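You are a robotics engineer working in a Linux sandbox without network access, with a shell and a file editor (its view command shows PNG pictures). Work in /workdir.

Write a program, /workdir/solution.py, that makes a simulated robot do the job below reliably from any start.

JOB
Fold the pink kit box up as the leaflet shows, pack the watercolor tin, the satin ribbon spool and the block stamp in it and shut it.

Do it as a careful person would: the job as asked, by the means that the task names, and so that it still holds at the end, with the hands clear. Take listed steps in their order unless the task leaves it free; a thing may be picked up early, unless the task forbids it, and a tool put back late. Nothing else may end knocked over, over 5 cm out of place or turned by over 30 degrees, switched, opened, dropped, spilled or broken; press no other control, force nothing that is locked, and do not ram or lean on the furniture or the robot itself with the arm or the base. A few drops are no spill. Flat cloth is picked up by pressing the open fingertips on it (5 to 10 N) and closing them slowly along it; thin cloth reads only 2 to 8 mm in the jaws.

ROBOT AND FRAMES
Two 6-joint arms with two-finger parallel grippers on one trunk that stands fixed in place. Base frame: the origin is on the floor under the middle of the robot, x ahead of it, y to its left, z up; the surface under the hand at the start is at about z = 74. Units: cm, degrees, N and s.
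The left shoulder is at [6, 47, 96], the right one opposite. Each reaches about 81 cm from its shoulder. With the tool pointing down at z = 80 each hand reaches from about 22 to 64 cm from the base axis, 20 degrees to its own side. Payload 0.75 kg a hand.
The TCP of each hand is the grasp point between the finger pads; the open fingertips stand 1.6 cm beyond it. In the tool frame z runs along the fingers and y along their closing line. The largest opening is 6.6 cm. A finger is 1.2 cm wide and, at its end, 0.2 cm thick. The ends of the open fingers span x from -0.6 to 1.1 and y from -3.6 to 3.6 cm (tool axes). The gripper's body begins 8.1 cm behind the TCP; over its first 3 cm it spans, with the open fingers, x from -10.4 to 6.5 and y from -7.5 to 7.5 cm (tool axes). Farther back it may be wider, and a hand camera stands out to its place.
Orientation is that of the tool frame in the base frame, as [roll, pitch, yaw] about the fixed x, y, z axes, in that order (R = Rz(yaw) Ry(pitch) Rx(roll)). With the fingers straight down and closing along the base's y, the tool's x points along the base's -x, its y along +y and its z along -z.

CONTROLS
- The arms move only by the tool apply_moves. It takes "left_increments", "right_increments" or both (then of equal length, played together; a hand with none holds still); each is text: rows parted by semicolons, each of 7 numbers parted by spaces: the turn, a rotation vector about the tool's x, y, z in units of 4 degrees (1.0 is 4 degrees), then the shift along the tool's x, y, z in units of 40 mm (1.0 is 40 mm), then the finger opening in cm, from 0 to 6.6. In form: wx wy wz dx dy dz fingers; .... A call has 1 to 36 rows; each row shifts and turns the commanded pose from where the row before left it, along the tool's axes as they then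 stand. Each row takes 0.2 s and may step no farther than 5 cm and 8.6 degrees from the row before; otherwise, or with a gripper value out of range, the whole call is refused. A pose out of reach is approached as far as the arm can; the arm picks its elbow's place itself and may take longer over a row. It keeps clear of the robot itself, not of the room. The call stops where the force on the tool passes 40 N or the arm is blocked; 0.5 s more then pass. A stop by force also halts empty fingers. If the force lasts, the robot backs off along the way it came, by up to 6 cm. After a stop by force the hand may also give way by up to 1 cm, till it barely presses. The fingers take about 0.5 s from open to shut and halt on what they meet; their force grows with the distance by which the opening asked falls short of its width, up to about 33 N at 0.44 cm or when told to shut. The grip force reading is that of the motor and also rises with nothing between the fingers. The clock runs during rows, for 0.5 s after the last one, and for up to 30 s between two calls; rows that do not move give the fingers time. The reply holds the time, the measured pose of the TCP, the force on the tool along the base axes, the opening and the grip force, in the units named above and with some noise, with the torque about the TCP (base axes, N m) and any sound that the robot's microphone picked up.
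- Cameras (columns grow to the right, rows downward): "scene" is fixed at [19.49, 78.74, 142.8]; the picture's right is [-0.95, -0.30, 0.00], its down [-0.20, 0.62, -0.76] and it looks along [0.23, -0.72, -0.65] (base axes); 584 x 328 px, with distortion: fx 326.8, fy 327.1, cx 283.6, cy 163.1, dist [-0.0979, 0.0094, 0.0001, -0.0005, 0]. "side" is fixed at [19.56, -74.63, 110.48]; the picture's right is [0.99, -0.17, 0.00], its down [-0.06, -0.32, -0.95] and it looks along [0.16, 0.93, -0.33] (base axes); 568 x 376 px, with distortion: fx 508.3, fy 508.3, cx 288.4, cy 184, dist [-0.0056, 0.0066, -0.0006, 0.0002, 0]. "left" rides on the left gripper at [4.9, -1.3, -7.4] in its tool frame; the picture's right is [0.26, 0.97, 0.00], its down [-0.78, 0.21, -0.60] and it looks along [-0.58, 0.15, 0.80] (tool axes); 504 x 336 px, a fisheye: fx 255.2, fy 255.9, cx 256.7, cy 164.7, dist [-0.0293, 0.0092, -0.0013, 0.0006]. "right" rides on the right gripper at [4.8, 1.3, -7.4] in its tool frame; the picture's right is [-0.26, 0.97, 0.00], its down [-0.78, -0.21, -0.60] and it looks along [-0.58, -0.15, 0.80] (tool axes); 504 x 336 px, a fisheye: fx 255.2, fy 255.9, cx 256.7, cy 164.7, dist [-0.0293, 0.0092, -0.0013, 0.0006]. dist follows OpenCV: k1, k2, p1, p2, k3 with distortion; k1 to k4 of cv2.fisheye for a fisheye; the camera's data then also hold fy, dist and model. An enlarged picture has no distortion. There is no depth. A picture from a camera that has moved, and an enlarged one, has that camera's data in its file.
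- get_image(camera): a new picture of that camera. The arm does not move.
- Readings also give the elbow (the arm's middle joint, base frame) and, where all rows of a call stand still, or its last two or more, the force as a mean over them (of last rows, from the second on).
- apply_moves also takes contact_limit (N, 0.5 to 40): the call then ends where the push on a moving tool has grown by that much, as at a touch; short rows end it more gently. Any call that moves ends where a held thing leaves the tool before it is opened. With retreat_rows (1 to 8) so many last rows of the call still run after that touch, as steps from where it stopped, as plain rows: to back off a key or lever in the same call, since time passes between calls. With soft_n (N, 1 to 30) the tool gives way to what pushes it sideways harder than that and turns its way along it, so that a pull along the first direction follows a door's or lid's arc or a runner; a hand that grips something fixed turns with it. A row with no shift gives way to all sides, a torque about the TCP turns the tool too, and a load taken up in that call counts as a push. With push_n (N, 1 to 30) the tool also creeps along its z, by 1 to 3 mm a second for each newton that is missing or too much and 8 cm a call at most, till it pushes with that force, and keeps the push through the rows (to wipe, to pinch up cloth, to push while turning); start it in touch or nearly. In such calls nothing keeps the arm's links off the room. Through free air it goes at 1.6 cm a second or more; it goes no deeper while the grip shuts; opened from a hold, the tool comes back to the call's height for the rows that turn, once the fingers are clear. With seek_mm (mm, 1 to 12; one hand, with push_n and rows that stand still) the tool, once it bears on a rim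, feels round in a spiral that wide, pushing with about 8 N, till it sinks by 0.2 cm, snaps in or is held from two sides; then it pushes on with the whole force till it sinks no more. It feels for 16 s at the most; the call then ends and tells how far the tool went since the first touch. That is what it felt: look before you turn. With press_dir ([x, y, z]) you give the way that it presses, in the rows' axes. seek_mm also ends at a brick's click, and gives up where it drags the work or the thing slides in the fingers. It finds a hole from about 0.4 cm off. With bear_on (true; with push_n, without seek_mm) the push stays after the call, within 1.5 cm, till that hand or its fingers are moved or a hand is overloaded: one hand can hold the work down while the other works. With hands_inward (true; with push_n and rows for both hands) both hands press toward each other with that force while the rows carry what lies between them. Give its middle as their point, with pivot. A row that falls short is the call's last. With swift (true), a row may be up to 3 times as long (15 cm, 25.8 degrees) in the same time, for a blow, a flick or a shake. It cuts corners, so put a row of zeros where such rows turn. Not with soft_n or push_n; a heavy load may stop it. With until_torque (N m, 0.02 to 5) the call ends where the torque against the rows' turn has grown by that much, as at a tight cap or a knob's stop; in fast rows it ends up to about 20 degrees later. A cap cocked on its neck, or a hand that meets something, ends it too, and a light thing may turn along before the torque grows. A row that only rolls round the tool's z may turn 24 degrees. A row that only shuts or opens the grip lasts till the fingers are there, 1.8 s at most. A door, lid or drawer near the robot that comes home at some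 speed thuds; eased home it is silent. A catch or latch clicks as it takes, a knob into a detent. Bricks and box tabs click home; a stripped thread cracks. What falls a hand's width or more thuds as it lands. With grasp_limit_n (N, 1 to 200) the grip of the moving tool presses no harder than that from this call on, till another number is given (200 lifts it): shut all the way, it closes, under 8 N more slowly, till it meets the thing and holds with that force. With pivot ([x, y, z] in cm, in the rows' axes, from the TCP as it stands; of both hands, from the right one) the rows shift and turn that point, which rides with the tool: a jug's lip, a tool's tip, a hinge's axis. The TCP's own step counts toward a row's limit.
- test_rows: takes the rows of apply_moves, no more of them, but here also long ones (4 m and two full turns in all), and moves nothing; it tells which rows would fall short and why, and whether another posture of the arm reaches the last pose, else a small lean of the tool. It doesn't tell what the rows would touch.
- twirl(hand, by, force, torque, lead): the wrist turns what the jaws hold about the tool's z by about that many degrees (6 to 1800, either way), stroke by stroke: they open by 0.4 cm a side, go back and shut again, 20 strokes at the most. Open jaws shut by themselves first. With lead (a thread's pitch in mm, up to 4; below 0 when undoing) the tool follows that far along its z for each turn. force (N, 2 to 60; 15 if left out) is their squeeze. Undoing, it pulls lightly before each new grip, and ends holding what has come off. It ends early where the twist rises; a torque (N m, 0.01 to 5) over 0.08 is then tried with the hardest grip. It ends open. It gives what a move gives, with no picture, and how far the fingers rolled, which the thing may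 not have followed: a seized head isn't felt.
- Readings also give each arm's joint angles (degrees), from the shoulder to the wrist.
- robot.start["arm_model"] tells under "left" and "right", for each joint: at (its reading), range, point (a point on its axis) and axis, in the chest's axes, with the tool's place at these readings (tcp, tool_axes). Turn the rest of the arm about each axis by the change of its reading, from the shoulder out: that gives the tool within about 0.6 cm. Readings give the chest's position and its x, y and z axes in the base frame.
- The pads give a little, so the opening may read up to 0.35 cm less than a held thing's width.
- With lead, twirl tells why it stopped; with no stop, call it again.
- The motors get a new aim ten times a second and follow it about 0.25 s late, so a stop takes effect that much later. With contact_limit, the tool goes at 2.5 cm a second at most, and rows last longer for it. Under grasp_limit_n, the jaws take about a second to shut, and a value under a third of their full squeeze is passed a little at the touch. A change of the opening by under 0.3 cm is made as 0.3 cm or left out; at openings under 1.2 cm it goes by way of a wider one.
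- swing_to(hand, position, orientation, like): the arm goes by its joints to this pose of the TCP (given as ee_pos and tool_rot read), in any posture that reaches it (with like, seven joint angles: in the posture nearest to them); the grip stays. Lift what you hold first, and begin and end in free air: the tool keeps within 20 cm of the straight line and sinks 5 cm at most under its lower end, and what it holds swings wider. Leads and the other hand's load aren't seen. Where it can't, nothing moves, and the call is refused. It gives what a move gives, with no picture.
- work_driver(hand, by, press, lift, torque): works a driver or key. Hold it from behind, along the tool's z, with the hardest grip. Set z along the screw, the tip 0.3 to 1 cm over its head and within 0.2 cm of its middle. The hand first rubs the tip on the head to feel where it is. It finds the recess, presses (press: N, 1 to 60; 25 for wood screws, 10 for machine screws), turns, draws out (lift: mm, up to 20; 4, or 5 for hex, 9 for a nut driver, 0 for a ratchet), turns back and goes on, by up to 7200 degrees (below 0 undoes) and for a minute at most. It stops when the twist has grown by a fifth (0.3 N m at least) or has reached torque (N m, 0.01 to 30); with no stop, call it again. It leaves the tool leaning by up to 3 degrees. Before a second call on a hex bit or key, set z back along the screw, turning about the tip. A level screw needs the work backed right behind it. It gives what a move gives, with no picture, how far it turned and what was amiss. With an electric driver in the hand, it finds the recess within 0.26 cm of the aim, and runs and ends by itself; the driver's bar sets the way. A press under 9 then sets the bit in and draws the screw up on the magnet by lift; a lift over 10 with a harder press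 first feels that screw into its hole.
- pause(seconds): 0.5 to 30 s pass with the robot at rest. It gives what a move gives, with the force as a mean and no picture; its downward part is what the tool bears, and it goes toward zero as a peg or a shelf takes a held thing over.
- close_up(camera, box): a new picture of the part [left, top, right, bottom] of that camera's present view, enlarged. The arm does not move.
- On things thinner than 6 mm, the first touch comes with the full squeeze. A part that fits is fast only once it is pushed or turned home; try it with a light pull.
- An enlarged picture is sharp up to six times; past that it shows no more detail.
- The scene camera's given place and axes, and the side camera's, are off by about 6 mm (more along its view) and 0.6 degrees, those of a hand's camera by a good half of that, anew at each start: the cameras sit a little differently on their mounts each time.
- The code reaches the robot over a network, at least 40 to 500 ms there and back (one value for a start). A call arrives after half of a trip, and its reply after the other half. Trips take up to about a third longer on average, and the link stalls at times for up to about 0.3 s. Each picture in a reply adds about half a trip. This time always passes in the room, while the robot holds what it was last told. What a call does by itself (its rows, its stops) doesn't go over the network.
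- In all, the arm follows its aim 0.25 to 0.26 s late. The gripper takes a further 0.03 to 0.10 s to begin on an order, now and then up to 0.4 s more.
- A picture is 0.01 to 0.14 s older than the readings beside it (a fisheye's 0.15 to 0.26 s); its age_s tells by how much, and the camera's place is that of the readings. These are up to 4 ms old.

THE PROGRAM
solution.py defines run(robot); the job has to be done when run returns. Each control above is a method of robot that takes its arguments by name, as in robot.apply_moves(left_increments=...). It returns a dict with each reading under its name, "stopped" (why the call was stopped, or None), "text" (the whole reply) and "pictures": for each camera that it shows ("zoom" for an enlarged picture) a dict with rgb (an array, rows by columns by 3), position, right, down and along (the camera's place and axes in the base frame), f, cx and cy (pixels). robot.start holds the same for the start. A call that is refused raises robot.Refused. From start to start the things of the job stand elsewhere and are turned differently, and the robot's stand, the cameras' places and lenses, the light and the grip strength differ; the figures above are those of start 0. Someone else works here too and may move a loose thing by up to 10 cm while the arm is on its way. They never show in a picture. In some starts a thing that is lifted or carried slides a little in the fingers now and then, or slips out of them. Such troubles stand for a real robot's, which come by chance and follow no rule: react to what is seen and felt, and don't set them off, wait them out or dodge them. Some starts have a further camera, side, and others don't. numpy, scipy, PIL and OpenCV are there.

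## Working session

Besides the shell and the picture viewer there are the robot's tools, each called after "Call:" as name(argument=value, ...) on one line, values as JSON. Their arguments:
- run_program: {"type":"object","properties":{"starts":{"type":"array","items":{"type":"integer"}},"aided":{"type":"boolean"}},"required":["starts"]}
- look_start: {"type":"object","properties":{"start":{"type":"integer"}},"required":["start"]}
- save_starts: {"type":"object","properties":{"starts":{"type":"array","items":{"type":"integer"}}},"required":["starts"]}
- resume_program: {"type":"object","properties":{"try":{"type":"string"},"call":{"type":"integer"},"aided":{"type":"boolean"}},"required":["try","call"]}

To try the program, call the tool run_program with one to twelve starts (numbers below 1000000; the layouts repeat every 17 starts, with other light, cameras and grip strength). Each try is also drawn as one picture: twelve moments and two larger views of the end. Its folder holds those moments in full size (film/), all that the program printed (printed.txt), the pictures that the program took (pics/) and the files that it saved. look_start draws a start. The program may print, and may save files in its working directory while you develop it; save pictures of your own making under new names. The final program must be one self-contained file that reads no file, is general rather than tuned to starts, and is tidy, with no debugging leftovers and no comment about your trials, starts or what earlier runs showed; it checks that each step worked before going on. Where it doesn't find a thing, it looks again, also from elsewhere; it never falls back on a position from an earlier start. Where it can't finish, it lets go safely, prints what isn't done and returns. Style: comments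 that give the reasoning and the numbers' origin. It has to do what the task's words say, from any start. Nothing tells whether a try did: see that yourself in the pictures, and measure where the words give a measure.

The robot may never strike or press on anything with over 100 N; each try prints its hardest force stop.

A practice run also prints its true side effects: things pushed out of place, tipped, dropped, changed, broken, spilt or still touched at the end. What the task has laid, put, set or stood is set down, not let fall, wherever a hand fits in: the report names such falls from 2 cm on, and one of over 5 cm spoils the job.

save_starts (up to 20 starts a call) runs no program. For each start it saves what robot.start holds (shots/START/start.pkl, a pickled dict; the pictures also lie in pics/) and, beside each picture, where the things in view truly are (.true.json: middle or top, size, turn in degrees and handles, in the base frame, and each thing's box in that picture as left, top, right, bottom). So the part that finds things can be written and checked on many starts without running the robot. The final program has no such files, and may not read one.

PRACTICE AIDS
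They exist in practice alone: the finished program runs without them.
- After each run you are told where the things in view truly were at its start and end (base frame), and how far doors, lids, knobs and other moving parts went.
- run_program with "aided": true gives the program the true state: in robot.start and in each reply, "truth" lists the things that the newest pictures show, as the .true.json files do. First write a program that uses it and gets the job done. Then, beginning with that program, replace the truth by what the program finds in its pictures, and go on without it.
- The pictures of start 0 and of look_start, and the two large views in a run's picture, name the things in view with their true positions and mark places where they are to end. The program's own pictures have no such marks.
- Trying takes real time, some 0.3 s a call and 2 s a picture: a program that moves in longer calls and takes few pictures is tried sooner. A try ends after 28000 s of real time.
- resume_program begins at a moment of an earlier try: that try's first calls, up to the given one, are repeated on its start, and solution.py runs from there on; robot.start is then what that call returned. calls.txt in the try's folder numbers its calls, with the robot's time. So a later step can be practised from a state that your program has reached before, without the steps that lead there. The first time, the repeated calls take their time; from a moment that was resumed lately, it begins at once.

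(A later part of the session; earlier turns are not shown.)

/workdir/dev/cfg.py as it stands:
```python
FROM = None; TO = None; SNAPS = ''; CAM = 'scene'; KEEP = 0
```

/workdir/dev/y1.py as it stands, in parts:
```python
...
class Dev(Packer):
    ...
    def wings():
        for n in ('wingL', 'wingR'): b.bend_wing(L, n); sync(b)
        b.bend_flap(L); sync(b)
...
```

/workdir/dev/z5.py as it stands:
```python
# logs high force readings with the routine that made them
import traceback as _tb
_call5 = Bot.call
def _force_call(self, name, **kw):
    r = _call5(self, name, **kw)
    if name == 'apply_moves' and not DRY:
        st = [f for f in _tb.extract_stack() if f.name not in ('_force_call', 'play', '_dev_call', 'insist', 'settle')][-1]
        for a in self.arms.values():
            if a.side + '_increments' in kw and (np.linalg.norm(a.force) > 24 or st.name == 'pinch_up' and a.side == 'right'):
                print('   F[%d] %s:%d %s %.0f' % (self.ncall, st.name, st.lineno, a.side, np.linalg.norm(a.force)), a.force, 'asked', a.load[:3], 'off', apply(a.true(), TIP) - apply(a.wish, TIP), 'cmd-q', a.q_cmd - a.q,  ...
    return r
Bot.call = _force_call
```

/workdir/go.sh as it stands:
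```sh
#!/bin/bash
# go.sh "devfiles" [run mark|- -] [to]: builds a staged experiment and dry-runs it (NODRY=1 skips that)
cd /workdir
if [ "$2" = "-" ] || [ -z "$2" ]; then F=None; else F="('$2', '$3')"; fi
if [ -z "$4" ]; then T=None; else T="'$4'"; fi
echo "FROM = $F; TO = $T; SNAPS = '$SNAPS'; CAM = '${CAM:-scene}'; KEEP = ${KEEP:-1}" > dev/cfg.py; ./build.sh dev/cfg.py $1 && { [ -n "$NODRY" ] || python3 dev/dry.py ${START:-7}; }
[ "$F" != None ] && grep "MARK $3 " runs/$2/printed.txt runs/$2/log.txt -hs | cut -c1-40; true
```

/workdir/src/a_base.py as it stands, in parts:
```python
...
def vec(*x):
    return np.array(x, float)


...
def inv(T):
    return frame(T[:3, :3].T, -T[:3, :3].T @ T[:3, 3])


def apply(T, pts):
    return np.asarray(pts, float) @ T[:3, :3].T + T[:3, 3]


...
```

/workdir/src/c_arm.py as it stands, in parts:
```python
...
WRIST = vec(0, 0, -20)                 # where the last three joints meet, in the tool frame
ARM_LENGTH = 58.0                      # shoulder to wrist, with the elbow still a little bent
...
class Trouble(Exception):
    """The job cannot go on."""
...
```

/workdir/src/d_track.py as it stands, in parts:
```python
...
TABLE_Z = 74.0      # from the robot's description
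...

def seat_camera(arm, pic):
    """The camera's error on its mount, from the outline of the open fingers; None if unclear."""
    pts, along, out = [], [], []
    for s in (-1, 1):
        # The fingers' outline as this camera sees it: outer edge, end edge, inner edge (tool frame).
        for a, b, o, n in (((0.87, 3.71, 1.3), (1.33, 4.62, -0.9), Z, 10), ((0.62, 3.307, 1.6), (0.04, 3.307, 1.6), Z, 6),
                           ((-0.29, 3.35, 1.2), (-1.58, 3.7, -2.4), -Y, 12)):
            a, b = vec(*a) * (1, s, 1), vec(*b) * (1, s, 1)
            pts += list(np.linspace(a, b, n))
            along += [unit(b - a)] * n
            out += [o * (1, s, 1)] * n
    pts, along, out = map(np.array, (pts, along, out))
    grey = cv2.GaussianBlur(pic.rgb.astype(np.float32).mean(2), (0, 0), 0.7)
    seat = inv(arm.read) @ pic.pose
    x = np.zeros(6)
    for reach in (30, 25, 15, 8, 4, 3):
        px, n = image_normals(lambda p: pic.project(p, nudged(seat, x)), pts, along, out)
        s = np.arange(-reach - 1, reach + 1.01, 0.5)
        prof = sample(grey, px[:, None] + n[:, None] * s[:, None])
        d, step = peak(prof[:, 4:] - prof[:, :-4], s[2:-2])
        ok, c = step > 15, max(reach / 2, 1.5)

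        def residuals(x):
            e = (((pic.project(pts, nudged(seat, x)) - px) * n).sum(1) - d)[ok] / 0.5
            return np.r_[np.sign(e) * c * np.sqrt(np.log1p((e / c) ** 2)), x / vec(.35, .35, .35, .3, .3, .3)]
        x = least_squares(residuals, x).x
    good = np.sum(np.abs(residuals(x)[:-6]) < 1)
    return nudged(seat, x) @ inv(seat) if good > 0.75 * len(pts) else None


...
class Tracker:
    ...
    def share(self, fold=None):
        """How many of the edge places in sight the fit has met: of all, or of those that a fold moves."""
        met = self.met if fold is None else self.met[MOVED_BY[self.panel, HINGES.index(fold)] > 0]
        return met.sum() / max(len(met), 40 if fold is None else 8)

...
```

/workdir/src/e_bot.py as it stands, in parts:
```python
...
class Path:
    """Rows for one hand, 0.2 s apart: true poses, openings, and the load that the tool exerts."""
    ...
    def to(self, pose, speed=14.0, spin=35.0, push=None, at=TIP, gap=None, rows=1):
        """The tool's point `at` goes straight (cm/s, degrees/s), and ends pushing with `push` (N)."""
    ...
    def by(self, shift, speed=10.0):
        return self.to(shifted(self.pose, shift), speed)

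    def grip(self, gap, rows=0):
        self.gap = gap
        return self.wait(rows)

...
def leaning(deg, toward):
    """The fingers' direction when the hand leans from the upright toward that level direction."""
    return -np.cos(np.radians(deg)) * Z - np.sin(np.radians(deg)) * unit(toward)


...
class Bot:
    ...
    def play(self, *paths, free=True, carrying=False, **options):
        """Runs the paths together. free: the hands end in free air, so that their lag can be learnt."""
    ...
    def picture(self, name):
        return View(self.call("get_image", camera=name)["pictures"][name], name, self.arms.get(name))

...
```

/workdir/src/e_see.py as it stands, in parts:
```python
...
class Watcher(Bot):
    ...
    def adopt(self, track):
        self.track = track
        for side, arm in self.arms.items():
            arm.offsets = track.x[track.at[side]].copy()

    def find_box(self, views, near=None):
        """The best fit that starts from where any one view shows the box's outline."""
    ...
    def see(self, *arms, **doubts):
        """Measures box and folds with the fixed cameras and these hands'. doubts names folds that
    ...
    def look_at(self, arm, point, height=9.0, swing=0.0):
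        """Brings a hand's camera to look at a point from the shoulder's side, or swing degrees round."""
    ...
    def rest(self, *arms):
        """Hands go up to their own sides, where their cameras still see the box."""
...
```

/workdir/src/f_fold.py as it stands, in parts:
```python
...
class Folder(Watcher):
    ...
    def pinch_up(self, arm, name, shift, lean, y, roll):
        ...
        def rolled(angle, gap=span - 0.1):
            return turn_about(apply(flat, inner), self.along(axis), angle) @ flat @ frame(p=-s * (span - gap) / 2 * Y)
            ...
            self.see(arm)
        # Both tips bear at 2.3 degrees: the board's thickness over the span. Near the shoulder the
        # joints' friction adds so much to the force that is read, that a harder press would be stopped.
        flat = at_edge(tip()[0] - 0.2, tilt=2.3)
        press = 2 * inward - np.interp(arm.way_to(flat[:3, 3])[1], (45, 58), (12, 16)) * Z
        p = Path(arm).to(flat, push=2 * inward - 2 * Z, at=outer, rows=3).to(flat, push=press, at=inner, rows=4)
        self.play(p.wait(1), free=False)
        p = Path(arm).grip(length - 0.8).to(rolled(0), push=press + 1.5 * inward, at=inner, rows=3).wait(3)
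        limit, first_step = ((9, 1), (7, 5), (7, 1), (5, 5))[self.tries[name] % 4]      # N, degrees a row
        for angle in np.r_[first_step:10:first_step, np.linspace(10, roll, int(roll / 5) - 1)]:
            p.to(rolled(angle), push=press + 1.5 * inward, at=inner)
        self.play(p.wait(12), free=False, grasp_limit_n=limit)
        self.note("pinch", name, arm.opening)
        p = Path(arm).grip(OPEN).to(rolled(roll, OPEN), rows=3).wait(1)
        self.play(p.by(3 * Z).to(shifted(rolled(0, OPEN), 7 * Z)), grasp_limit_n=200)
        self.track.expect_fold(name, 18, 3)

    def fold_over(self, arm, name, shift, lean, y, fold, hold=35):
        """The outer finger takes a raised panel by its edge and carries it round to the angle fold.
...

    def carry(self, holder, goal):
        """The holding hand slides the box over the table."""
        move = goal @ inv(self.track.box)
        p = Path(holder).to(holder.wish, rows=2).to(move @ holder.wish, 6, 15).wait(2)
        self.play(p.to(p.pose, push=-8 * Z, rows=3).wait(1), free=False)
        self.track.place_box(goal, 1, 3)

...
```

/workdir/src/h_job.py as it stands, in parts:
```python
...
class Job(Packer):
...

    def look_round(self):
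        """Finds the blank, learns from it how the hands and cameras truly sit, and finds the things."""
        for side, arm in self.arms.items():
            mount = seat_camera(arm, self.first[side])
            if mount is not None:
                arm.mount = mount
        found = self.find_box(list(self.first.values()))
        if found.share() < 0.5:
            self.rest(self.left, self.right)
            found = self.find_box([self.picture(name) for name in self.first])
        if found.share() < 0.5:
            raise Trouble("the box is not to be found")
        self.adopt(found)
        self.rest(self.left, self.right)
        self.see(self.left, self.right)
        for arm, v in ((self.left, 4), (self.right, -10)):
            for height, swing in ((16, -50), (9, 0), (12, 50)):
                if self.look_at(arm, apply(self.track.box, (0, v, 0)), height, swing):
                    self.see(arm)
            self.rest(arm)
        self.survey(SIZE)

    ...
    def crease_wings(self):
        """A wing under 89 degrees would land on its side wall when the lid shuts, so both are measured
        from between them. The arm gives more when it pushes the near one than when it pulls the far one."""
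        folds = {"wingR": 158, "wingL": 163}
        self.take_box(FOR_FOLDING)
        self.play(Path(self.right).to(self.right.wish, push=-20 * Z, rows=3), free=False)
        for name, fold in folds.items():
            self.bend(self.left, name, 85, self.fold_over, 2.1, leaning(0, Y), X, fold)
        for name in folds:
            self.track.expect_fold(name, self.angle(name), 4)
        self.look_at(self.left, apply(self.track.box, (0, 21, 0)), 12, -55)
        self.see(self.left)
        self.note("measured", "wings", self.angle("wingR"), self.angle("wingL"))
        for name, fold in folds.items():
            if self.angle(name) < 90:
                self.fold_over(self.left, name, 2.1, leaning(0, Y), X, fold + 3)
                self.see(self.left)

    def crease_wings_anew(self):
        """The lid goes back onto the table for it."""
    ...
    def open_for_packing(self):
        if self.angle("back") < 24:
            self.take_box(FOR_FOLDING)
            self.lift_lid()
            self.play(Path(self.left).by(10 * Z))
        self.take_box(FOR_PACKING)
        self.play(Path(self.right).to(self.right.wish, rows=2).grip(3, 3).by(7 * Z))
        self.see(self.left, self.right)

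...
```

```bash
cd /workdir && python3 - <<'EOF'
import re
def sub(path, old, new):
    s = open(path).read()
    assert s.count(old) == 1, (path, old, s.count(old))
    open(path, 'w').write(s.replace(old, new))

sub('src/d_track.py', '''def seat_camera(arm, pic):
    """The camera's error on its mount, from the outline of the open fingers; None if unclear."""''',
'''def seat_camera(pic):
    """A hand camera's error on its mount, from the outline of the open fingers; None if unclear."""''')
sub('src/d_track.py', 'seat = inv(arm.read) @ pic.pose', 'seat = inv(pic.read) @ pic.pose')
sub('src/d_track.py', 'if good > 0.75 * len(pts) else None', 'if good > 0.85 * len(pts) else None')

sub('src/h_job.py', '''    def look_round(self):
        """Finds the blank, learns from it how the hands and cameras truly sit, and finds the things."""
        for side, arm in self.arms.items():
            mount = seat_camera(arm, self.first[side])
            if mount is not None:
                arm.mount = mount
        found = self.find_box(list(self.first.values()))
        if found.share() < 0.5:
            self.rest(self.left, self.right)
            found = self.find_box([self.picture(name) for name in self.first])
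        if found.share() < 0.5:
            raise Trouble("the box is not to be found")
        self.adopt(found)
        self.rest(self.left, self.right)
        self.see(self.left, self.right)
''', '''    def seat(self, arm):
        """Measures how a hand's camera sits. The dark fingers stand out only against the table's top."""
        for y in (0, 12, -12):
            mount = seat_camera(self.picture(arm.side))
            if mount is not None:
                arm.mount = mount
                break
            self.look_at(arm, vec(45, y, TABLE_Z), 19)
        self.rest(arm)

    def look_round(self):
        """Finds the blank, learns from it how the hands and cameras truly sit, and finds the things."""
        self.rest(self.left, self.right)
        self.seat(self.left)
        self.seat(self.right)
        found = self.find_box(list(self.first.values()))
        if found.share() < 0.5:
            found = self.find_box([self.picture(name) for name in self.first])
        if found.share() < 0.5:
            raise Trouble("the box is not to be found")
        self.adopt(found)
        self.see(self.left, self.right)
''')

sub('src/f_fold.py', '''        limit, first_step = ((9, 1), (7, 5), (7, 1), (5, 5))[self.tries[name] % 4]      # N, degrees a row
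''', '''        limit, first_step = ((5, 5), (7, 5), (9, 1), (7, 1))[self.tries[name] % 4]      # N, degrees a row
        while roll > 36 and np.linalg.norm(apply(rolled(roll), WRIST) - arm.chain.points[1]) > ARM_LENGTH:
            roll -= 1
''')

sub('src/f_fold.py', '''    def carry(self, holder, goal):
''', '''    def release_front(self, arm):
        self.play(Path(arm).to(arm.wish, rows=2).grip(3, 3).by(7 * Z))

    def carry(self, holder, goal):
''')
sub('src/h_job.py', '''        self.play(Path(self.right).to(self.right.wish, rows=2).grip(3, 3).by(7 * Z))
''', '''        self.release_front(self.right)
''')
sub('src/h_job.py', '''                self.fold_over(self.left, name, 2.1, leaning(0, Y), X, fold + 3)
                self.see(self.left)
''', '''                self.fold_over(self.left, name, 2.1, leaning(0, Y), X, fold + 3)
                self.see(self.left)
        self.release_front(self.right)      # under this load its grip may have crept down the wall
''')
EOF
grep -n "seat_camera" -r src dev | head; cat src/g_pack.py; cat dev/hook.py
```

```text
src/d_track.py:30:def seat_camera(pic):
src/h_job.py:17:            mount = seat_camera(self.picture(arm.side))
dev/y1.py:22:    for s, a in b.arms.items(): a.mount = seat_camera(a, b.first[s])
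dev/v1.py:10:    for side,a in b.arms.items(): a.mount=seat_camera(a,b.first[side])
dev/x1.py:6:        a.mount = seat_camera(a, b.first[s]); print(s, untwist(a.mount))
dev/seat.py:5:code = src[src.index('def seat_camera'):src.index('def ancestors')].replace('seat = inv(arm.read) @ pic.pose', 'seat = arm').replace(
dev/seat.py:15:        R = [seat_camera(seat, load(f)) for f in files]
dev/v0.py:8:    for side,a in b.arms.items(): a.mount=seat_camera(a,b.first[side])


# ---------------------------------------------------------------- packing

# Places on the box's floor (u, v), with the long sides along v.
# They leave room for the fingers' backs beside each thing, and for wings and flap along the walls.
PACKED = {SPOOL: (2.8, 3.5), STAMP: (3.0, -2.7), TIN: (-2.75, 0.2)}


def grips(name):
    """Ways to hold a thing: (lean, way it leans, width in the jaws, tool pose in the thing's frame).
    A leaning hand reaches farther. At the very end of its reach it takes a thing by its near end,
    or the stamp up to 22 degrees askew, which the pads then turn or hold by their edges."""
    length, width, _ = SIZE[name]
    for turn in {TIN: (0, 180), SPOOL: range(0, 360, 20), STAMP: (0, 22, 90, 158, 180, 202, 270, 338)}[name]:
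        way, across = rot(Z, turn)[:, :2].T
        jaws = width if name == SPOOL else {0: width, 90: length}.get(turn % 180, width + 0.35)
        for lean, s in product((0, 8, 20, 30, 40, 46), (-1, 1)):
            middle = way * (1.5, 0.7, 0) * (lean > 40 and name != SPOOL)        # of the pads, 0.7 above their ends
            end = middle + 0.25 * Z - 0.7 * np.tan(np.radians(lean)) * way
            yield lean, turn, jaws, hand(end, leaning(lean, way), s * across)


def opening_for(width, grip):
    """The fingers come down 9 mm from each side of a thing, and wider when they lean over its corners."""
    return min(width + 1.8 + 10 * (1 + grip[2, 2]), OPEN)


def in_the_way(name, pose, boxes, spare=0.0):
    """Whether a thing lies where the blank, or a finger beside it, passes at any of these poses."""
    u, v, _ = np.vstack([apply(inv(box), footprint(name, pose)) for box in boxes]).T
    u = np.abs(u) - spare
    return np.any((v < 36) & (v + spare > -np.select([u < 3.5, u < 10, u < 17.5], [25.5, 22.3, 16], -36)))


class Packer(Folder):
    def __init__(self, robot):
        super().__init__(robot)
        self.packed, self.beyond_reach = set(), set()

    def room(self, name, points):
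        """How far these points stay from the other things, and from the tray once it stands.
        At the height of its walls the fingers are 2 cm thicker than at their ends."""
        walls = [self.box_distance(p) - 2 for p in points] if self.track.angles["front"] > 45 else []
        return min([distance_to(n, T, points).min() for n, T in self.things.items() if n != name] + walls, default=9)

    def inside(self, name):
        u, v, _ = apply(inv(self.track.box), footprint(name, self.things[name])).T
        return np.abs(u).max() < SIDE_U + 0.3 and np.abs(v).max() < WALL_V + 0.3

    def clear_of_walls(self, pose):
        """Whether the face of the gripper's body stays off the tray."""
        face = apply(pose, list(product(np.linspace(-10.4, 6.5, 6), np.linspace(-7.5, 7.5, 6), [-8.1])))
        return self.track.angles["front"] < 45 or all(self.box_distance(p) > 1.5 for p in face if p[2] < TABLE_Z + 7.5)

    def best_move(self, arm, name, goals, most_lean=90):
        """The easiest grip that can take a thing and set it on one of goals(turn), a list with the
        best first: (grip, width, goal), or None."""
        options = []
        for lean, turn, width, grip in grips(name):
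            start = self.things[name] @ grip
            if lean <= most_lean and (most_lean > 8 or width == SIZE[name][1]):
                room = self.room(name, apply(start, [TIP + s * opening_for(width, grip) / 2 * Y for s in (-1, 1)]))
                cost = arm.strain(start) + lean / 15 + 3 * max(2 - room, 0) + 0.6 * (width > SIZE[name][1])
                cost += name == STAMP and turn % 90 > 0
                if cost < np.inf and room > 0.9 and (lean <= 8 or self.clear_of_walls(start)):
                    options.append((cost, turn, grip, width))
        moves = []
        for cost, turn, grip, width in sorted(options, key=lambda o: o[0])[:20]:
            for rank, goal in enumerate(goals(turn)[:25]):
                total = cost + arm.strain(goal @ grip) + rank / 10
                # A steep lean may straighten the wrist on the way, where it would spin round.
                on_the_way = [blend(self.things[name], goal, s) @ grip for s in (0.25, 0.5, 0.75) if grip[2, 2] > -0.9]
                if total < np.inf and all(arm.strain(T) < np.inf for T in on_the_way):
                    moves.append((total, grip, width, goal))
                    break
        return min(moves, key=lambda m: m[0])[1:] if moves else None

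    def check_grip(self, arm, width):
        if abs(arm.opening - width + 0.1) > 0.45:
            raise Slipped("the fingers hold nothing of that width")

    def move_thing(self, arm, name, grip, width, goal):
        """Picks a thing up and sets it down at goal. It travels low, and rises only to pass a wall.
        Nothing is done if a last look from above finds it gone from its place. Tells whether the
        fingers still held it when it touched down."""
        before = self.things[name]
        self.play(Path(arm).over(before @ grip @ frame(p=(2, 0, -7)), 10, gap=OPEN).wait(1))
        if not self.spot(name, arm, before[:3, 3]) or gap_between(before, self.things[name])[0] > 1.5:
            return False
        start, end, placed = self.things[name] @ grip, goal @ grip, False
        self.play(Path(arm).to(shifted(start, 2.2 * Z), 8, gap=opening_for(width, grip)).wait(1))
        self.settle(arm)
        self.play(Path(arm).to(start, 4).wait(1), free=False)
        try:
            self.play(Path(arm).grip(0, 7), free=False, grasp_limit_n=18)
            self.check_grip(arm, width)
            p = Path(arm).by(2.4 * Z, 6)
            way = np.linspace(0, 1, 30)[:, None] * (start - end)[:3, 3]
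            if self.walled_in(goal[:3, 3]):
                for d in [d for d in way if self.box_distance(end[:3, 3] + d) > SIZE[name][0] / 2 + 2.5][:1]:
                    p.to(shifted(end, d * (1, 1, 0) + 2.4 * Z), 14, 45)
                self.play(p.wait(1), carrying=True)
                self.check_grip(arm, width)
                in_box = inv(self.track.box) @ goal
                self.see()
                goal = self.track.box @ in_box
                end = goal @ grip
                p = Path(arm).by(5.2 * Z, 14).to(shifted(end, 7.4 * Z), 16, 42).wait(1)
            self.play(p.to(shifted(end, 2.4 * Z), 14, 45).wait(1), carrying=True)
            self.play(Path(arm).to(shifted(end, 0.5 * Z), 5).to(shifted(end, -0.05 * Z), 2).wait(1), free=False, carrying=True)
            self.check_grip(arm, width)
            self.things[name], placed = goal, True
        except Slipped:
            self.things[name] = arm.true() @ inv(grip)
            self.things[name][2, 3] = TABLE_Z
        except Trouble as why:
            print("The %s is put back: %s" % (name, why))
            self.play(Path(arm).over(shifted(start, 0.5 * Z), 8).to(start, 2).wait(1), free=False)
        self.play(Path(arm).grip(width + 0.6, 4).by(9 * Z, 8), grasp_limit_n=200)
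        return placed

    def draw_near(self, arm, name):
        """Shut fingertips press on a thing's top and draw it toward the shoulder, by the freest way.
        They press behind its middle, as far as they reach, lest friction tip it over its leading edge."""
        pose = self.things[name]
        top = pose[:3, 3] + SIZE[name][2] * Z
        way, far = arm.way_to(top)
        shifts = [rot(Z, a) @ -way * np.clip(far - 54, 4, 13) for a in (0, -15, 15, -30, 30, -45, 45)]

        def freedom(shift):
            swept = np.vstack([footprint(name, shifted(pose, s * shift)) for s in (0.3, 0.6, 1)])
            return min(self.room(name, swept), min(map(self.box_distance, swept)), 2.5) - 3 * (not self.on_table(swept))
        shift = max(shifts, key=freedom)
        for behind in (1.3, 0.8, 0.3, -0.3):
            start, end = (self.pressing(arm, *[point - behind * unit(shift)] * 2) for point in (top, top + shift))
            if start is not None and end is not None:
                break
        else:
            self.beyond_reach.add(name)
            raise Trouble("the %s is out of reach" % name)
        self.play(Path(arm).over(shifted(start, 2 * Z), 10, gap=0).wait(1))
        self.settle(arm, shifted(start, 0.5 * Z))
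        p = Path(arm).to(start, 1.5).to(start, push=-5 * Z, rows=3)
        p.to(end, 5, push=2 * unit(shift) - 5 * Z).wait(1)
        self.play(p.to(p.pose, rows=2).by(8 * Z))
        self.things[name] = shifted(pose, shift)

    def free_places(self, name, xs, ys, best, fits):
        """Poses on the table that fit, with finger room all round. Those come first that are near to
        best, and within the 55 cm to which the upright right hand reaches with ease."""
        places = []
        for pose in (flat_pose(x, y, TABLE_Z, yaw) for x in xs for y in ys for yaw in range(0, 360, 30)):
            points = footprint(name, pose)
            room = self.room(name, points)
            if room > 2.5 and fits(pose) and self.on_table(points):
                places.append((np.linalg.norm(pose[:2, 3] - best) - 2 * min(room, 4.5) + 3 * max(self.far(pose) - 55, 0), pose))
        return [pose for _, pose in sorted(places, key=lambda place: place[0])]

    def far(self, pose):
        return self.right.way_to(pose[:3, 3])[1]

    def set_aside(self, name, fits):
        """Lifts a thing to a place on the right that fits, from where an upright hand can pack it.
        What only the left hand can take, that sets down between the hands. Tells whether a hand could."""
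        aside = self.free_places(name, range(29, 60, 3), range(-16, -42, -2), (45, -24), lambda T: 33 < self.far(T) < 61 and fits(T))
        ways = [(self.right, self.left, aside)]
        if self.track.angles["front"] < 45 and self.far(self.things[name]) > 57:
            between = self.free_places(name, range(35, 45, 3), range(2, -12, -2), (39, 2), lambda T: self.far(T) < 56)
            ways.append((self.left, self.right, between))
        for arm, other, places in ways:
            def facing(turn):       # the places at which this grip leans toward the shoulder, or failing that, half so
                cosines = [-np.dot(rot(Z, yaw_of(T) + turn)[:, 0], arm.way_to(T[:3, 3])[0]) for T in places]
                return [T for lo, hi in ((0.9, 2), (0.5, 0.9)) for T, c in zip(places, cosines) if lo < c <= hi]
            move = self.best_move(arm, name, facing)
            if move:
                self.rest(other)
                self.move_thing(arm, name, *move)
                self.locate(name)
                return True
        return False

    def clear_way(self, boxes):
        """Things that lie where the blank is to pass, or out of the right hand's reach, are set aside.
        One that neither hand reaches does not hold up the rest of the work."""
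        def misplaced(name):
            pose = self.things[name]
            return in_the_way(name, pose, boxes) or (self.far(pose) > 71 and name not in self.beyond_reach)
        self.survey(SIZE)
        for _ in range(12):
            name = min(filter(misplaced, SIZE), key=lambda n: self.far(self.things[n]), default=None)
            if name is None:
                return
            self.locate(name)
            if misplaced(name) and not self.set_aside(name, lambda T: not in_the_way(name, T, boxes, 1.5)):
                self.draw_near(self.nearer(self.things[name][:3, 3]), name)
        raise Trouble("no room can be made for folding")

    def pack(self, name):
        def places(turn):
            return [self.track.box @ flat_pose(*PACKED[name], HALF, -90 - turn)]
        for _ in range(8):
            self.locate(name)
            if self.inside(name):
                return
            move = self.best_move(self.right, name, places, most_lean=8)
            if not move:
                # The stamp's rubber holds the table better than fingertips hold its top, so it is rather lifted.
                if not (name == STAMP and self.set_aside(name, lambda T: self.box_distance(T[:3, 3]) > 9)):
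                    self.draw_near(self.right, name)
            elif self.move_thing(self.right, name, *move):
                # Walls and shade may hide it now, so the touch counts unless it is seen elsewhere.
                foot = self.things[name][:3, 3]
                self.look_at(self.right, foot)
                self.spot(name, self.right, foot)
                if self.inside(name):
                    self.packed.add(name)
                    return
        raise Trouble("the %s does not get into the box" % name)


# ======== development harness ========
import pickle as _pk, os as _os, glob as _gl, time as _tm
np.set_printoptions(linewidth=200, suppress=True, precision=2)
TRUTH = {}
def wrap(deg, period=360.0): return (deg + period / 2) % period - period / 2
if 'DRY' not in globals() and 'load_all' not in globals() and _os.getcwd().startswith('/workdir/runs'):
    _print = print
    def print(*a, **k):
        with open('log.txt', 'a') as f: _print(*a, file=f)
SHORT = {'left side': 'sideL', 'right side': 'sideR', 'left front ear': 'frontearL', 'right front ear': 'frontearR',
         'left back ear': 'backearL', 'right back ear': 'backearR', 'front wall': 'front', 'wall top': 'rim',
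         'inner wall': 'inner', 'back wall': 'back', 'lid': 'lid', 'left lid wing': 'wingL', 'right lid wing': 'wingR', 'lid flap': 'flap'}
def _truth(reply):
    if reply.get('truth'):
        for t in TRUTH.values(): t['old'] = True
        for t in reply['truth']:
            n = t['name']; TRUTH[SHORT.get(n[13:], n) if n.startswith('pink kit box ') else n] = t
_said = {}
def _news(n):
    v = TRUTH[n]['now']
    if abs(v - _said.get(n, 0)) < 0.7: return False
    _said[n] = v; return True
def tr(*names):
    b = TRUTH.get('pink kit box')
    return ('box %s %s tilt %s ' % (b['centre'], b['yaw'], b['tilt']) if b else '') + ' '.join('%s=%s%s' % (n, TRUTH[n]['now'], '?' * ('old' in TRUTH[n])) for n in HINGES if n in TRUTH and _news(n))
_call = Bot.call
def _dev_call(self, name, **kw):
    r = _call(self, name, **kw); _truth(r); self.ncall = getattr(self, 'ncall', 0) + 1
    self.time = r.get('time_s', getattr(self, 'time', 0))
    for line in r.get('text', '').split('\n'):
        if name not in ('get_image', 'close_up') and line and not re.match('left|right|chest|time_s|stop', line): print('   [%d] %s' % (self.ncall, line[:150]))
    if r.get('stopped'): print('   [%d] STOP %s' % (self.ncall, r['stopped'][:90]), r.get('left_force'), r.get('right_force'))
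    return r
Bot.call = _dev_call
def _dump(b):
    d = {k: v for k, v in b.__dict__.items() if k not in ('robot', 'arms', 'left', 'right', 'track', 'first')}
    arms = {s: {k: (v.__dict__ if k == 'chain' else v) for k, v in a.__dict__.items()} for s, a in b.arms.items()}
    return dict(bot=d, arms=arms, track={k: v for k, v in b.track.__dict__.items() if k != 'arms'}, first={k: _slim(v) for k, v in b.first.items()}, truth=dict(TRUTH))
def _make(cls, d):
    o = cls.__new__(cls); o.__dict__.update(d); return o
def _slim(v):
    return {k: x for k, x in v.__dict__.items() if k not in ('pink', 'tint', 'robot', 'wood')}
def _view(name, d, b):
    v = _make(View, d); v.name = name; v.classify()
    if name in b.arms and not hasattr(v, 'basis'): a = b.arms[name]; v.read, v.basis = a.read, a.offset_basis(a.q)
    return v
def _load(cls, s, robot=None):
    b = _make(cls, s['bot']); b.robot = robot; b.heard = ''; b.__dict__.setdefault('tries', Counter()); b.__dict__.setdefault('packed', set()); b.__dict__.setdefault('beyond_reach', set())
    b.arms = {k: _make(Arm, dict(v, chain=_make(Chain, v['chain']))) for k, v in s['arms'].items()}
    b.left, b.right = b.arms['left'], b.arms['right']
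    b.track = _make(Tracker, dict(s['track'], arms=b.arms)); b.first = {k: _view(k, v, b) for k, v in s['first'].items()}
    TRUTH.update(s['truth'])
    return b
def mark(b, name):
    _pk.dump(_dump(b), open('st_%s.pkl' % name, 'wb')); print('MARK %s call %d t=%.1f' % (name, getattr(b, 'ncall', 0), getattr(b, 'time', 0)), tr())
def restore(cls, robot, run, name):
    b = _load(cls, _pk.load(open('/workdir/runs/%s/st_%s.pkl' % (run, name), 'rb')), robot); return b
def tip_in_box(b, arm, finger=0.0):
    return apply(inv(b.track.box) @ arm.true(), TIP + finger * Y)
def snap(b, name, label, pts=None):
    pts = [[u, v, z] for u in (-15, 15) for v in (-15, 15) for z in (0, 9)] if pts is None else pts
    pic = b.picture(name) if name in b.arms else b.zoom(name, apply(b.track.box, pts))
    keep(b, name, pic, label); return pic
def keep(b, name, pic, label):
    _os.makedirs('s', exist_ok=True); f = 's/%03d_%s_%s' % (getattr(b, 'ncall', 0), label, name)
    cv2.imwrite(f + '.png', pic.rgb[..., ::-1])
    d = _dump(b); d['first'] = {}
    _pk.dump((name, _slim(pic), d), open(f + '.pkl', 'wb'))
_restore0 = restore
def restore(cls, robot, run, name):
    b = _restore0(cls, robot, run, name)
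    for a in b.arms.values():
        if not hasattr(a, 'load'): a.load, a.lead = np.zeros(6), np.zeros(6)
    return b

def sync(b, picture=True):
    """Box pose and folds from the truth."""
    if 'DRY' in globals(): return
    if picture:
        late = b.track.angles['inner'] > 80
        keep(b, 'scene', b.zoom('scene', apply(b.track.box, [[u, v, z] for u in (-16, 16) for v in ((6, 34) if late else (-21, 34)) for z in (0, 16 if late else 9)])), 'sync')
    for n in HINGES:
        if n in TRUTH and 'old' not in TRUTH[n]: b.track.expect_fold(n, TRUTH[n]['now'], 0.3)
    t = TRUTH['pink kit box']; i = b.track.at['box'].start; yaw = t['yaw']
    for n in ('lid', 'inner', 'back'):
        if n in TRUTH and 'old' not in TRUTH[n]:
            d = np.array(TRUTH[n]['centre'][:2]) - t['centre'][:2]
            if np.linalg.norm(d) > 10:
                y2 = wrap(np.degrees(np.arctan2(d[1], d[0])) - 90, 180); yaw = np.clip(y2, yaw - 0.5, yaw + 0.5); break
    for k, v, sd in ((0, t['centre'][0], 0.05), (1, t['centre'][1], 0.05), (5, yaw, 0.3)): b.track.reset(i + k, v, sd)
def stages(b, steps, first=None, last=None):
    names = [n for n, _ in steps]
    for n, f in steps[(names.index(first) + 1 if first else 0):(names.index(last) + 1 if last else None)]:
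        if globals().get('DRY'): f()
        elif not b.attempt(f): return print('GAVE UP', n, tr())
        mark(b, n)
def restore_at(cls, robot, run, pkl):
    s = _pk.load(open(_gl.glob('/workdir/runs/%s/s/%s*.pkl' % (run, pkl))[0], 'rb'))[2]
    s['first'] = _pk.load(open(_gl.glob('/workdir/runs/%s/st_*.pkl' % run)[0], 'rb'))['first']
    return _load(cls, s, robot)
def wall(b, label):
    f, r, i = (TRUTH[n]['now'] for n in ('front', 'rim', 'inner'))
    tab = apply(panel_frames(dict(b.track.angles, front=f, rim=r, inner=i))['inner'], (0, -20.87, 0))
    print('   %-10s %.1f %.1f %.1f tab' % (label, f, r, i), tab[1:], 'tip', tip_in_box(b, b.right), 'gap', b.right.opening, 'Fz', b.right.force[2])
```

```bash
cd /workdir
KEEP=0 ./go.sh "dev/z1.py dev/z5.py" 2>&1 | tail -20
```

```text
  !! pinch:2012/pinch_up:1371 step -23.1 left row 13/26 q [ 46.  39.  98. -69.  20.  16.]
  !! pinch:2012/pinch_up:1374 step -27.2 left row 6/12 q [ 44.  35.  94. -32.  25. -21.]
  !! bend:1997/fold_ear:1442 hands 3.0 row 57/78
  !! bend:1997/fold_over:1405 step -32.3 left row 32/35 q [ 33.  25. 121. -44.  21. -15.]
dry ok: 177 moves, 713 s
```

Call:
run_program(starts=[280,295,282,241,294,258,306,307,308,309,310,311], aided=true)

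```text
start 280: the program ran to its end; ended at 1020 s after 427 calls; force stops 0; side effects: none; picture: runs/102_start280/film.png
truly, at the start (base frame, cm): pink kit box middle [44.2, 10.5, 74.1], turned -7.0 degrees; watercolor tin middle [56.1, -33.9, 74.8], turned -48.0 degrees; pink kit box inside top [44.2, 10.7, 74.3], turned -7.0 degrees; satin ribbon spool middle [58.5, -19.9, 74.8], turned -115.0 degrees; block stamp middle [41.5, -21.3, 74.8], turned 42.0 degrees; pink kit box left side middle [32.4, 12.0, 74.1], turned to -0.0 degrees (shut 90.0, open 0.0); pink kit box left front ear middle [31.1, 1.9, 74.1], turned to -0.0 degrees (shut 90.0, open 0.0); pink kit box front wall middle [42.8, -0.2, 74.1], turned to -0.0 degrees (shut 90.0, open 0.0); pink kit box wall top middle [42.3, -3.7, 74.1], turned to -0.0 degrees (shut 90.0, open 0.0); pink kit box left back ear middle [33.8, 22.2, 74.1], turned to 0.0 degrees (shut 90.0, open 0.0); pink kit box inner wall middle [41.9, -7.1, 74.1], turned to -0.0 degrees (shut 90.0, open 0.0); pink kit box back wall middle [45.5, 21.3, 74.1], turned to -0.0 degrees (shut 90.0, open 0.0); pink kit box right side middle [55.9, 9.0, 74.1], turned to -0.0 degrees (shut 90.0, open 0.0); pink kit box right front ear middle [54.5, -1.2, 74.1], turned to -0.0 degrees (shut 90.0, open 0.0); pink kit box right back ear middle [57.2, 19.2, 74.1], turned to 0.0 degrees (shut 90.0, open 0.0); pink kit box left lid wing middle [36.4, 33.2, 74.1], turned to 0.0 degrees (shut 90.0, open 0.0)
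truly, at the end (base frame, cm): pink kit box middle [39.5, -3.5, 74.1], turned 1.0 degrees; watercolor tin middle [36.7, -3.4, 75.1], turned 90.0 degrees; pink kit box inside top [39.5, -3.3, 74.3], turned 1.0 degrees; satin ribbon spool middle [42.3, 0.3, 75.1], turned -44.0 degrees; block stamp middle [42.7, -6.2, 75.1], turned 91.0 degrees; pink kit box wall top middle [39.6, -10.9, 80.5], turned to 84.1 degrees (shut 90.0, open 0.0); pink kit box left front ear middle [34.0, -10.9, 77.3], turned to 89.6 degrees (shut 90.0, open 0.0); pink kit box front wall middle [39.6, -11.2, 77.3], turned to 89.6 degrees (shut 90.0, open 0.0); pink kit box inner wall middle [39.6, -10.5, 77.4], turned to 95.2 degrees (shut 90.0, open 0.0); pink kit box lid flap middle [39.6, -10.0, 77.6], turned to 87.2 degrees (shut 90.0, open 0.0); pink kit box right front ear middle [45.3, -10.8, 77.3], turned to 89.6 degrees (shut 90.0, open 0.0); pink kit box lid middle [39.5, -2.8, 80.3], turned to 92.7 degrees (shut 90.0, open 0.0); pink kit box left lid wing middle [31.6, -3.2, 78.0], turned to 96.3 degrees (shut 90.0, open 0.0); pink kit box left side middle [30.9, -3.6, 77.3], turned to 90.9 degrees (shut 90.0, open 0.0); pink kit box right lid wing middle [47.3, -3.1, 78.0], turned to 101.5 degrees (shut 90.0, open 0.0); pink kit box right side middle [48.2, -3.4, 77.3], turned to 90.3 degrees (shut 90.0, open 0.0)
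truly, parts that move: pink kit box left side turns from 90 (shut) to 0 (open) degrees: -0 at the start, -0 to 160.2 on the way, 90.9 at the end; pink kit box left front ear turns from 90 (shut) to 0 (open) degrees: -0 at the start, -75 to 153.3 on the way, 89.6 at the end; pink kit box front wall turns from 90 (shut) to 0 (open) degrees: -0 at the start, -0.1 to 90.4 on the way, 89.6 at the end; pink kit box wall top turns from 90 (shut) to 0 (open) degrees: -0 at the start, -0 to 97 on the way, 84.1 at the end; pink kit box left back ear turns from 90 (shut) to 0 (open) degrees: 0 at the start, -72.8 to 152.2 on the way, 89.5 at the end; pink kit box inner wall turns from 90 (shut) to 0 (open) degrees: -0 at the start, -0 to 109.5 on the way, 95.2 at the end; pink kit box back wall turns from 90 (shut) to 0 (open) degrees: -0 at the start, -1.9 to 90.4 on the way, 88.1 at the end; pink kit box right side turns from 90 (shut) to 0 (open) degrees: -0 at the start, -0 to 160.4 on the way, 90.3 at the end

start 295: the program ran to its end; ended at 1243 s after 507 calls; force stops 0; side effects: none; picture: runs/102_start295/film.png
truly, at the start (base frame, cm): pink kit box middle [44.5, 13.3, 74.1], turned 38.0 degrees; watercolor tin middle [35.5, -18.0, 74.8], turned 17.0 degrees; pink kit box inside top [44.4, 13.4, 74.3], turned 38.0 degrees; satin ribbon spool middle [49.9, -14.1, 74.8], turned -163.0 degrees; block stamp middle [47.7, -23.1, 74.8], turned 162.0 degrees; pink kit box left side middle [35.2, 6.0, 74.1], turned to -0.0 degrees (shut 90.0, open 0.0); pink kit box left back ear middle [28.9, 14.1, 74.1], turned to 0.0 degrees (shut 90.0, open 0.0); pink kit box back wall middle [37.8, 21.8, 74.1], turned to -0.0 degrees (shut 90.0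, open 0.0); pink kit box left front ear middle [41.5, -2.1, 74.1], turned to -0.0 degrees (shut 90.0, open 0.0); pink kit box left lid wing middle [22.9, 23.7, 74.1], turned to 0.0 degrees (shut 90.0, open 0.0); pink kit box front wall middle [51.1, 4.8, 74.1], turned to -0.0 degrees (shut 90.0, open 0.0); pink kit box lid middle [31.5, 29.9, 74.1], turned to -0.0 degrees (shut 90.0, open 0.0); pink kit box wall top middle [53.3, 2.0, 74.1], turned to -0.0 degrees (shut 90.0, open 0.0); pink kit box right side middle [53.8, 20.6, 74.1], turned to -0.0 degrees (shut 90.0, open 0.0); pink kit box right back ear middle [47.5, 28.6, 74.1], turned to 0.0 degrees (shut 90.0, open 0.0); pink kit box inner wall middle [55.4, -0.7, 74.1], turned to -0.0 degrees (shut 90.0, open 0.0)
truly, at the end (base frame, cm): pink kit box middle [38.6, -3.9, 74.1], turned 0.0 degrees; watercolor tin middle [35.9, -3.9, 75.1], turned 90.0 degrees; pink kit box inside top [38.6, -3.7, 74.3], turned 0.0 degrees; satin ribbon spool middle [41.4, 0.0, 75.1], turned 67.0 degrees; block stamp middle [41.8, -6.6, 75.1], turned -89.0 degrees; pink kit box wall top middle [38.6, -11.2, 80.5], turned to 84.6 degrees (shut 90.0, open 0.0); pink kit box front wall middle [38.6, -11.5, 77.3], turned to 89.6 degrees (shut 90.0, open 0.0); pink kit box inner wall middle [38.6, -10.8, 77.4], turned to 94.7 degrees (shut 90.0, open 0.0); pink kit box lid flap middle [38.6, -10.4, 77.7], turned to 87.5 degrees (shut 90.0, open 0.0); pink kit box lid middle [38.6, -3.2, 80.4], turned to 92.3 degrees (shut 90.0, open 0.0); pink kit box left lid wing middle [30.7, -3.5, 78.0], turned to 98.1 degrees (shut 90.0, open 0.0); pink kit box left side middle [30.0, -3.9, 77.3], turned to 91.2 degrees (shut 90.0, open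 0.0); pink kit box right lid wing middle [46.7, -3.4, 78.0], turned to 91.5 degrees (shut 90.0, open 0.0); pink kit box right side middle [47.1, -3.8, 77.3], turned to 91.2 degrees (shut 90.0, open 0.0); pink kit box left back ear middle [32.9, 3.4, 77.2], turned to 89.5 degrees (shut 90.0, open 0.0); pink kit box back wall middle [38.5, 3.9, 77.3], turned to 88.0 degrees (shut 90.0, open 0.0)
truly, parts that move: pink kit box left side turns from 90 (shut) to 0 (open) degrees: -0 at the start, -0 to 159.6 on the way, 91.2 at the end; pink kit box left back ear turns from 90 (shut) to 0 (open) degrees: 0 at the start, -73.3 to 153.3 on the way, 89.5 at the end; pink kit box back wall turns from 90 (shut) to 0 (open) degrees: -0 at the start, -0.3 to 90.4 on the way, 88 at the end; pink kit box left front ear turns from 90 (shut) to 0 (open) degrees: -0 at the start, -73.3 to 154.3 on the way, 89.6 at the end; pink kit box left lid wing turns from 90 (shut) to 0 (open) degrees: 0 at the start, 0 to 167 on the way, 98.1 at the end; pink kit box front wall turns from 90 (shut) to 0 (open) degrees: -0 at the start, -0 to 90.4 on the way, 89.6 at the end; pink kit box lid turns from 90 (shut) to 0 (open) degrees: -0 at the start, -1.5 to 92.3 on the way, 92.3 at the end; pink kit box wall top turns from 90 (shut) to 0 (open) degrees: -0 at the start, -0 to 96.9 on the way, 84.6 at the end

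start 282: the program ran to its end; ended at 965 s after 458 calls; force stops 0; side effects: none; picture: runs/102_start282/film.png
truly, at the start (base frame, cm): pink kit box middle [41.7, 11.7, 74.1], turned -2.0 degrees; watercolor tin middle [53.8, -24.9, 74.8], turned -170.0 degrees; pink kit box inside top [41.7, 11.9, 74.3], turned -2.0 degrees; satin ribbon spool middle [57.9, -10.7, 74.8], turned 66.0 degrees; block stamp middle [38.1, -21.1, 74.8], turned -156.0 degrees; pink kit box left side middle [29.9, 12.1, 74.1], turned to -0.0 degrees (shut 90.0, open 0.0); pink kit box left front ear middle [29.6, 1.8, 74.1], turned to -0.0 degrees (shut 90.0, open 0.0); pink kit box front wall middle [41.4, 0.9, 74.1], turned to -0.0 degrees (shut 90.0, open 0.0); pink kit box wall top middle [41.3, -2.6, 74.1], turned to -0.0 degrees (shut 90.0, open 0.0); pink kit box left back ear middle [30.2, 22.3, 74.1], turned to 0.0 degrees (shut 90.0, open 0.0); pink kit box back wall middle [42.0, 22.6, 74.1], turned to -0.0 degrees (shut 90.0, open 0.0); pink kit box inner wall middle [41.2, -6.0, 74.1], turned to -0.0 degrees (shut 90.0, open 0.0); pink kit box right side middle [53.5, 11.4, 74.1], turned to -0.0 degrees (shut 90.0, open 0.0); pink kit box right front ear middle [53.2, 1.1, 74.1], turned to -0.0 degrees (shut 90.0, open 0.0); pink kit box right back ear middle [53.8, 21.7, 74.1], turned to 0.0 degrees (shut 90.0, open 0.0); pink kit box left lid wing middle [31.7, 33.5, 74.1], turned to 0.0 degrees (shut 90.0, open 0.0)
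truly, at the end (base frame, cm): pink kit box middle [38.7, -4.5, 74.1], turned 0.0 degrees; watercolor tin middle [36.2, -4.6, 75.1], turned -90.0 degrees; pink kit box inside top [38.7, -4.3, 74.3], turned 0.0 degrees; satin ribbon spool middle [41.5, -0.9, 75.1], turned 141.0 degrees; block stamp middle [41.8, -7.2, 75.1], turned -90.0 degrees; pink kit box wall top middle [38.7, -11.9, 80.5], turned to 87.3 degrees (shut 90.0, open 0.0); pink kit box front wall middle [38.7, -12.2, 77.3], turned to 89.6 degrees (shut 90.0, open 0.0); pink kit box lid flap middle [38.7, -11.0, 77.8], turned to 88.0 degrees (shut 90.0, open 0.0); pink kit box inner wall middle [38.7, -11.5, 77.4], turned to 92.1 degrees (shut 90.0, open 0.0); pink kit box lid middle [38.7, -3.8, 80.5], turned to 91.8 degrees (shut 90.0, open 0.0); pink kit box left lid wing middle [30.7, -4.1, 78.1], turned to 95.2 degrees (shut 90.0, open 0.0); pink kit box left side middle [30.1, -4.5, 77.3], turned to 90.7 degrees (shut 90.0, open 0.0); pink kit box right lid wing middle [46.6, -4.2, 78.1], turned to 97.6 degrees (shut 90.0, open 0.0); pink kit box right side middle [47.3, -4.5, 77.3], turned to 91.1 degrees (shut 90.0, open 0.0); pink kit box left back ear middle [33.0, 2.8, 77.3], turned to 89.5 degrees (shut 90.0, open 0.0); pink kit box back wall middle [38.7, 3.3, 77.3], turned to 88.0 degrees (shut 90.0, open 0.0)
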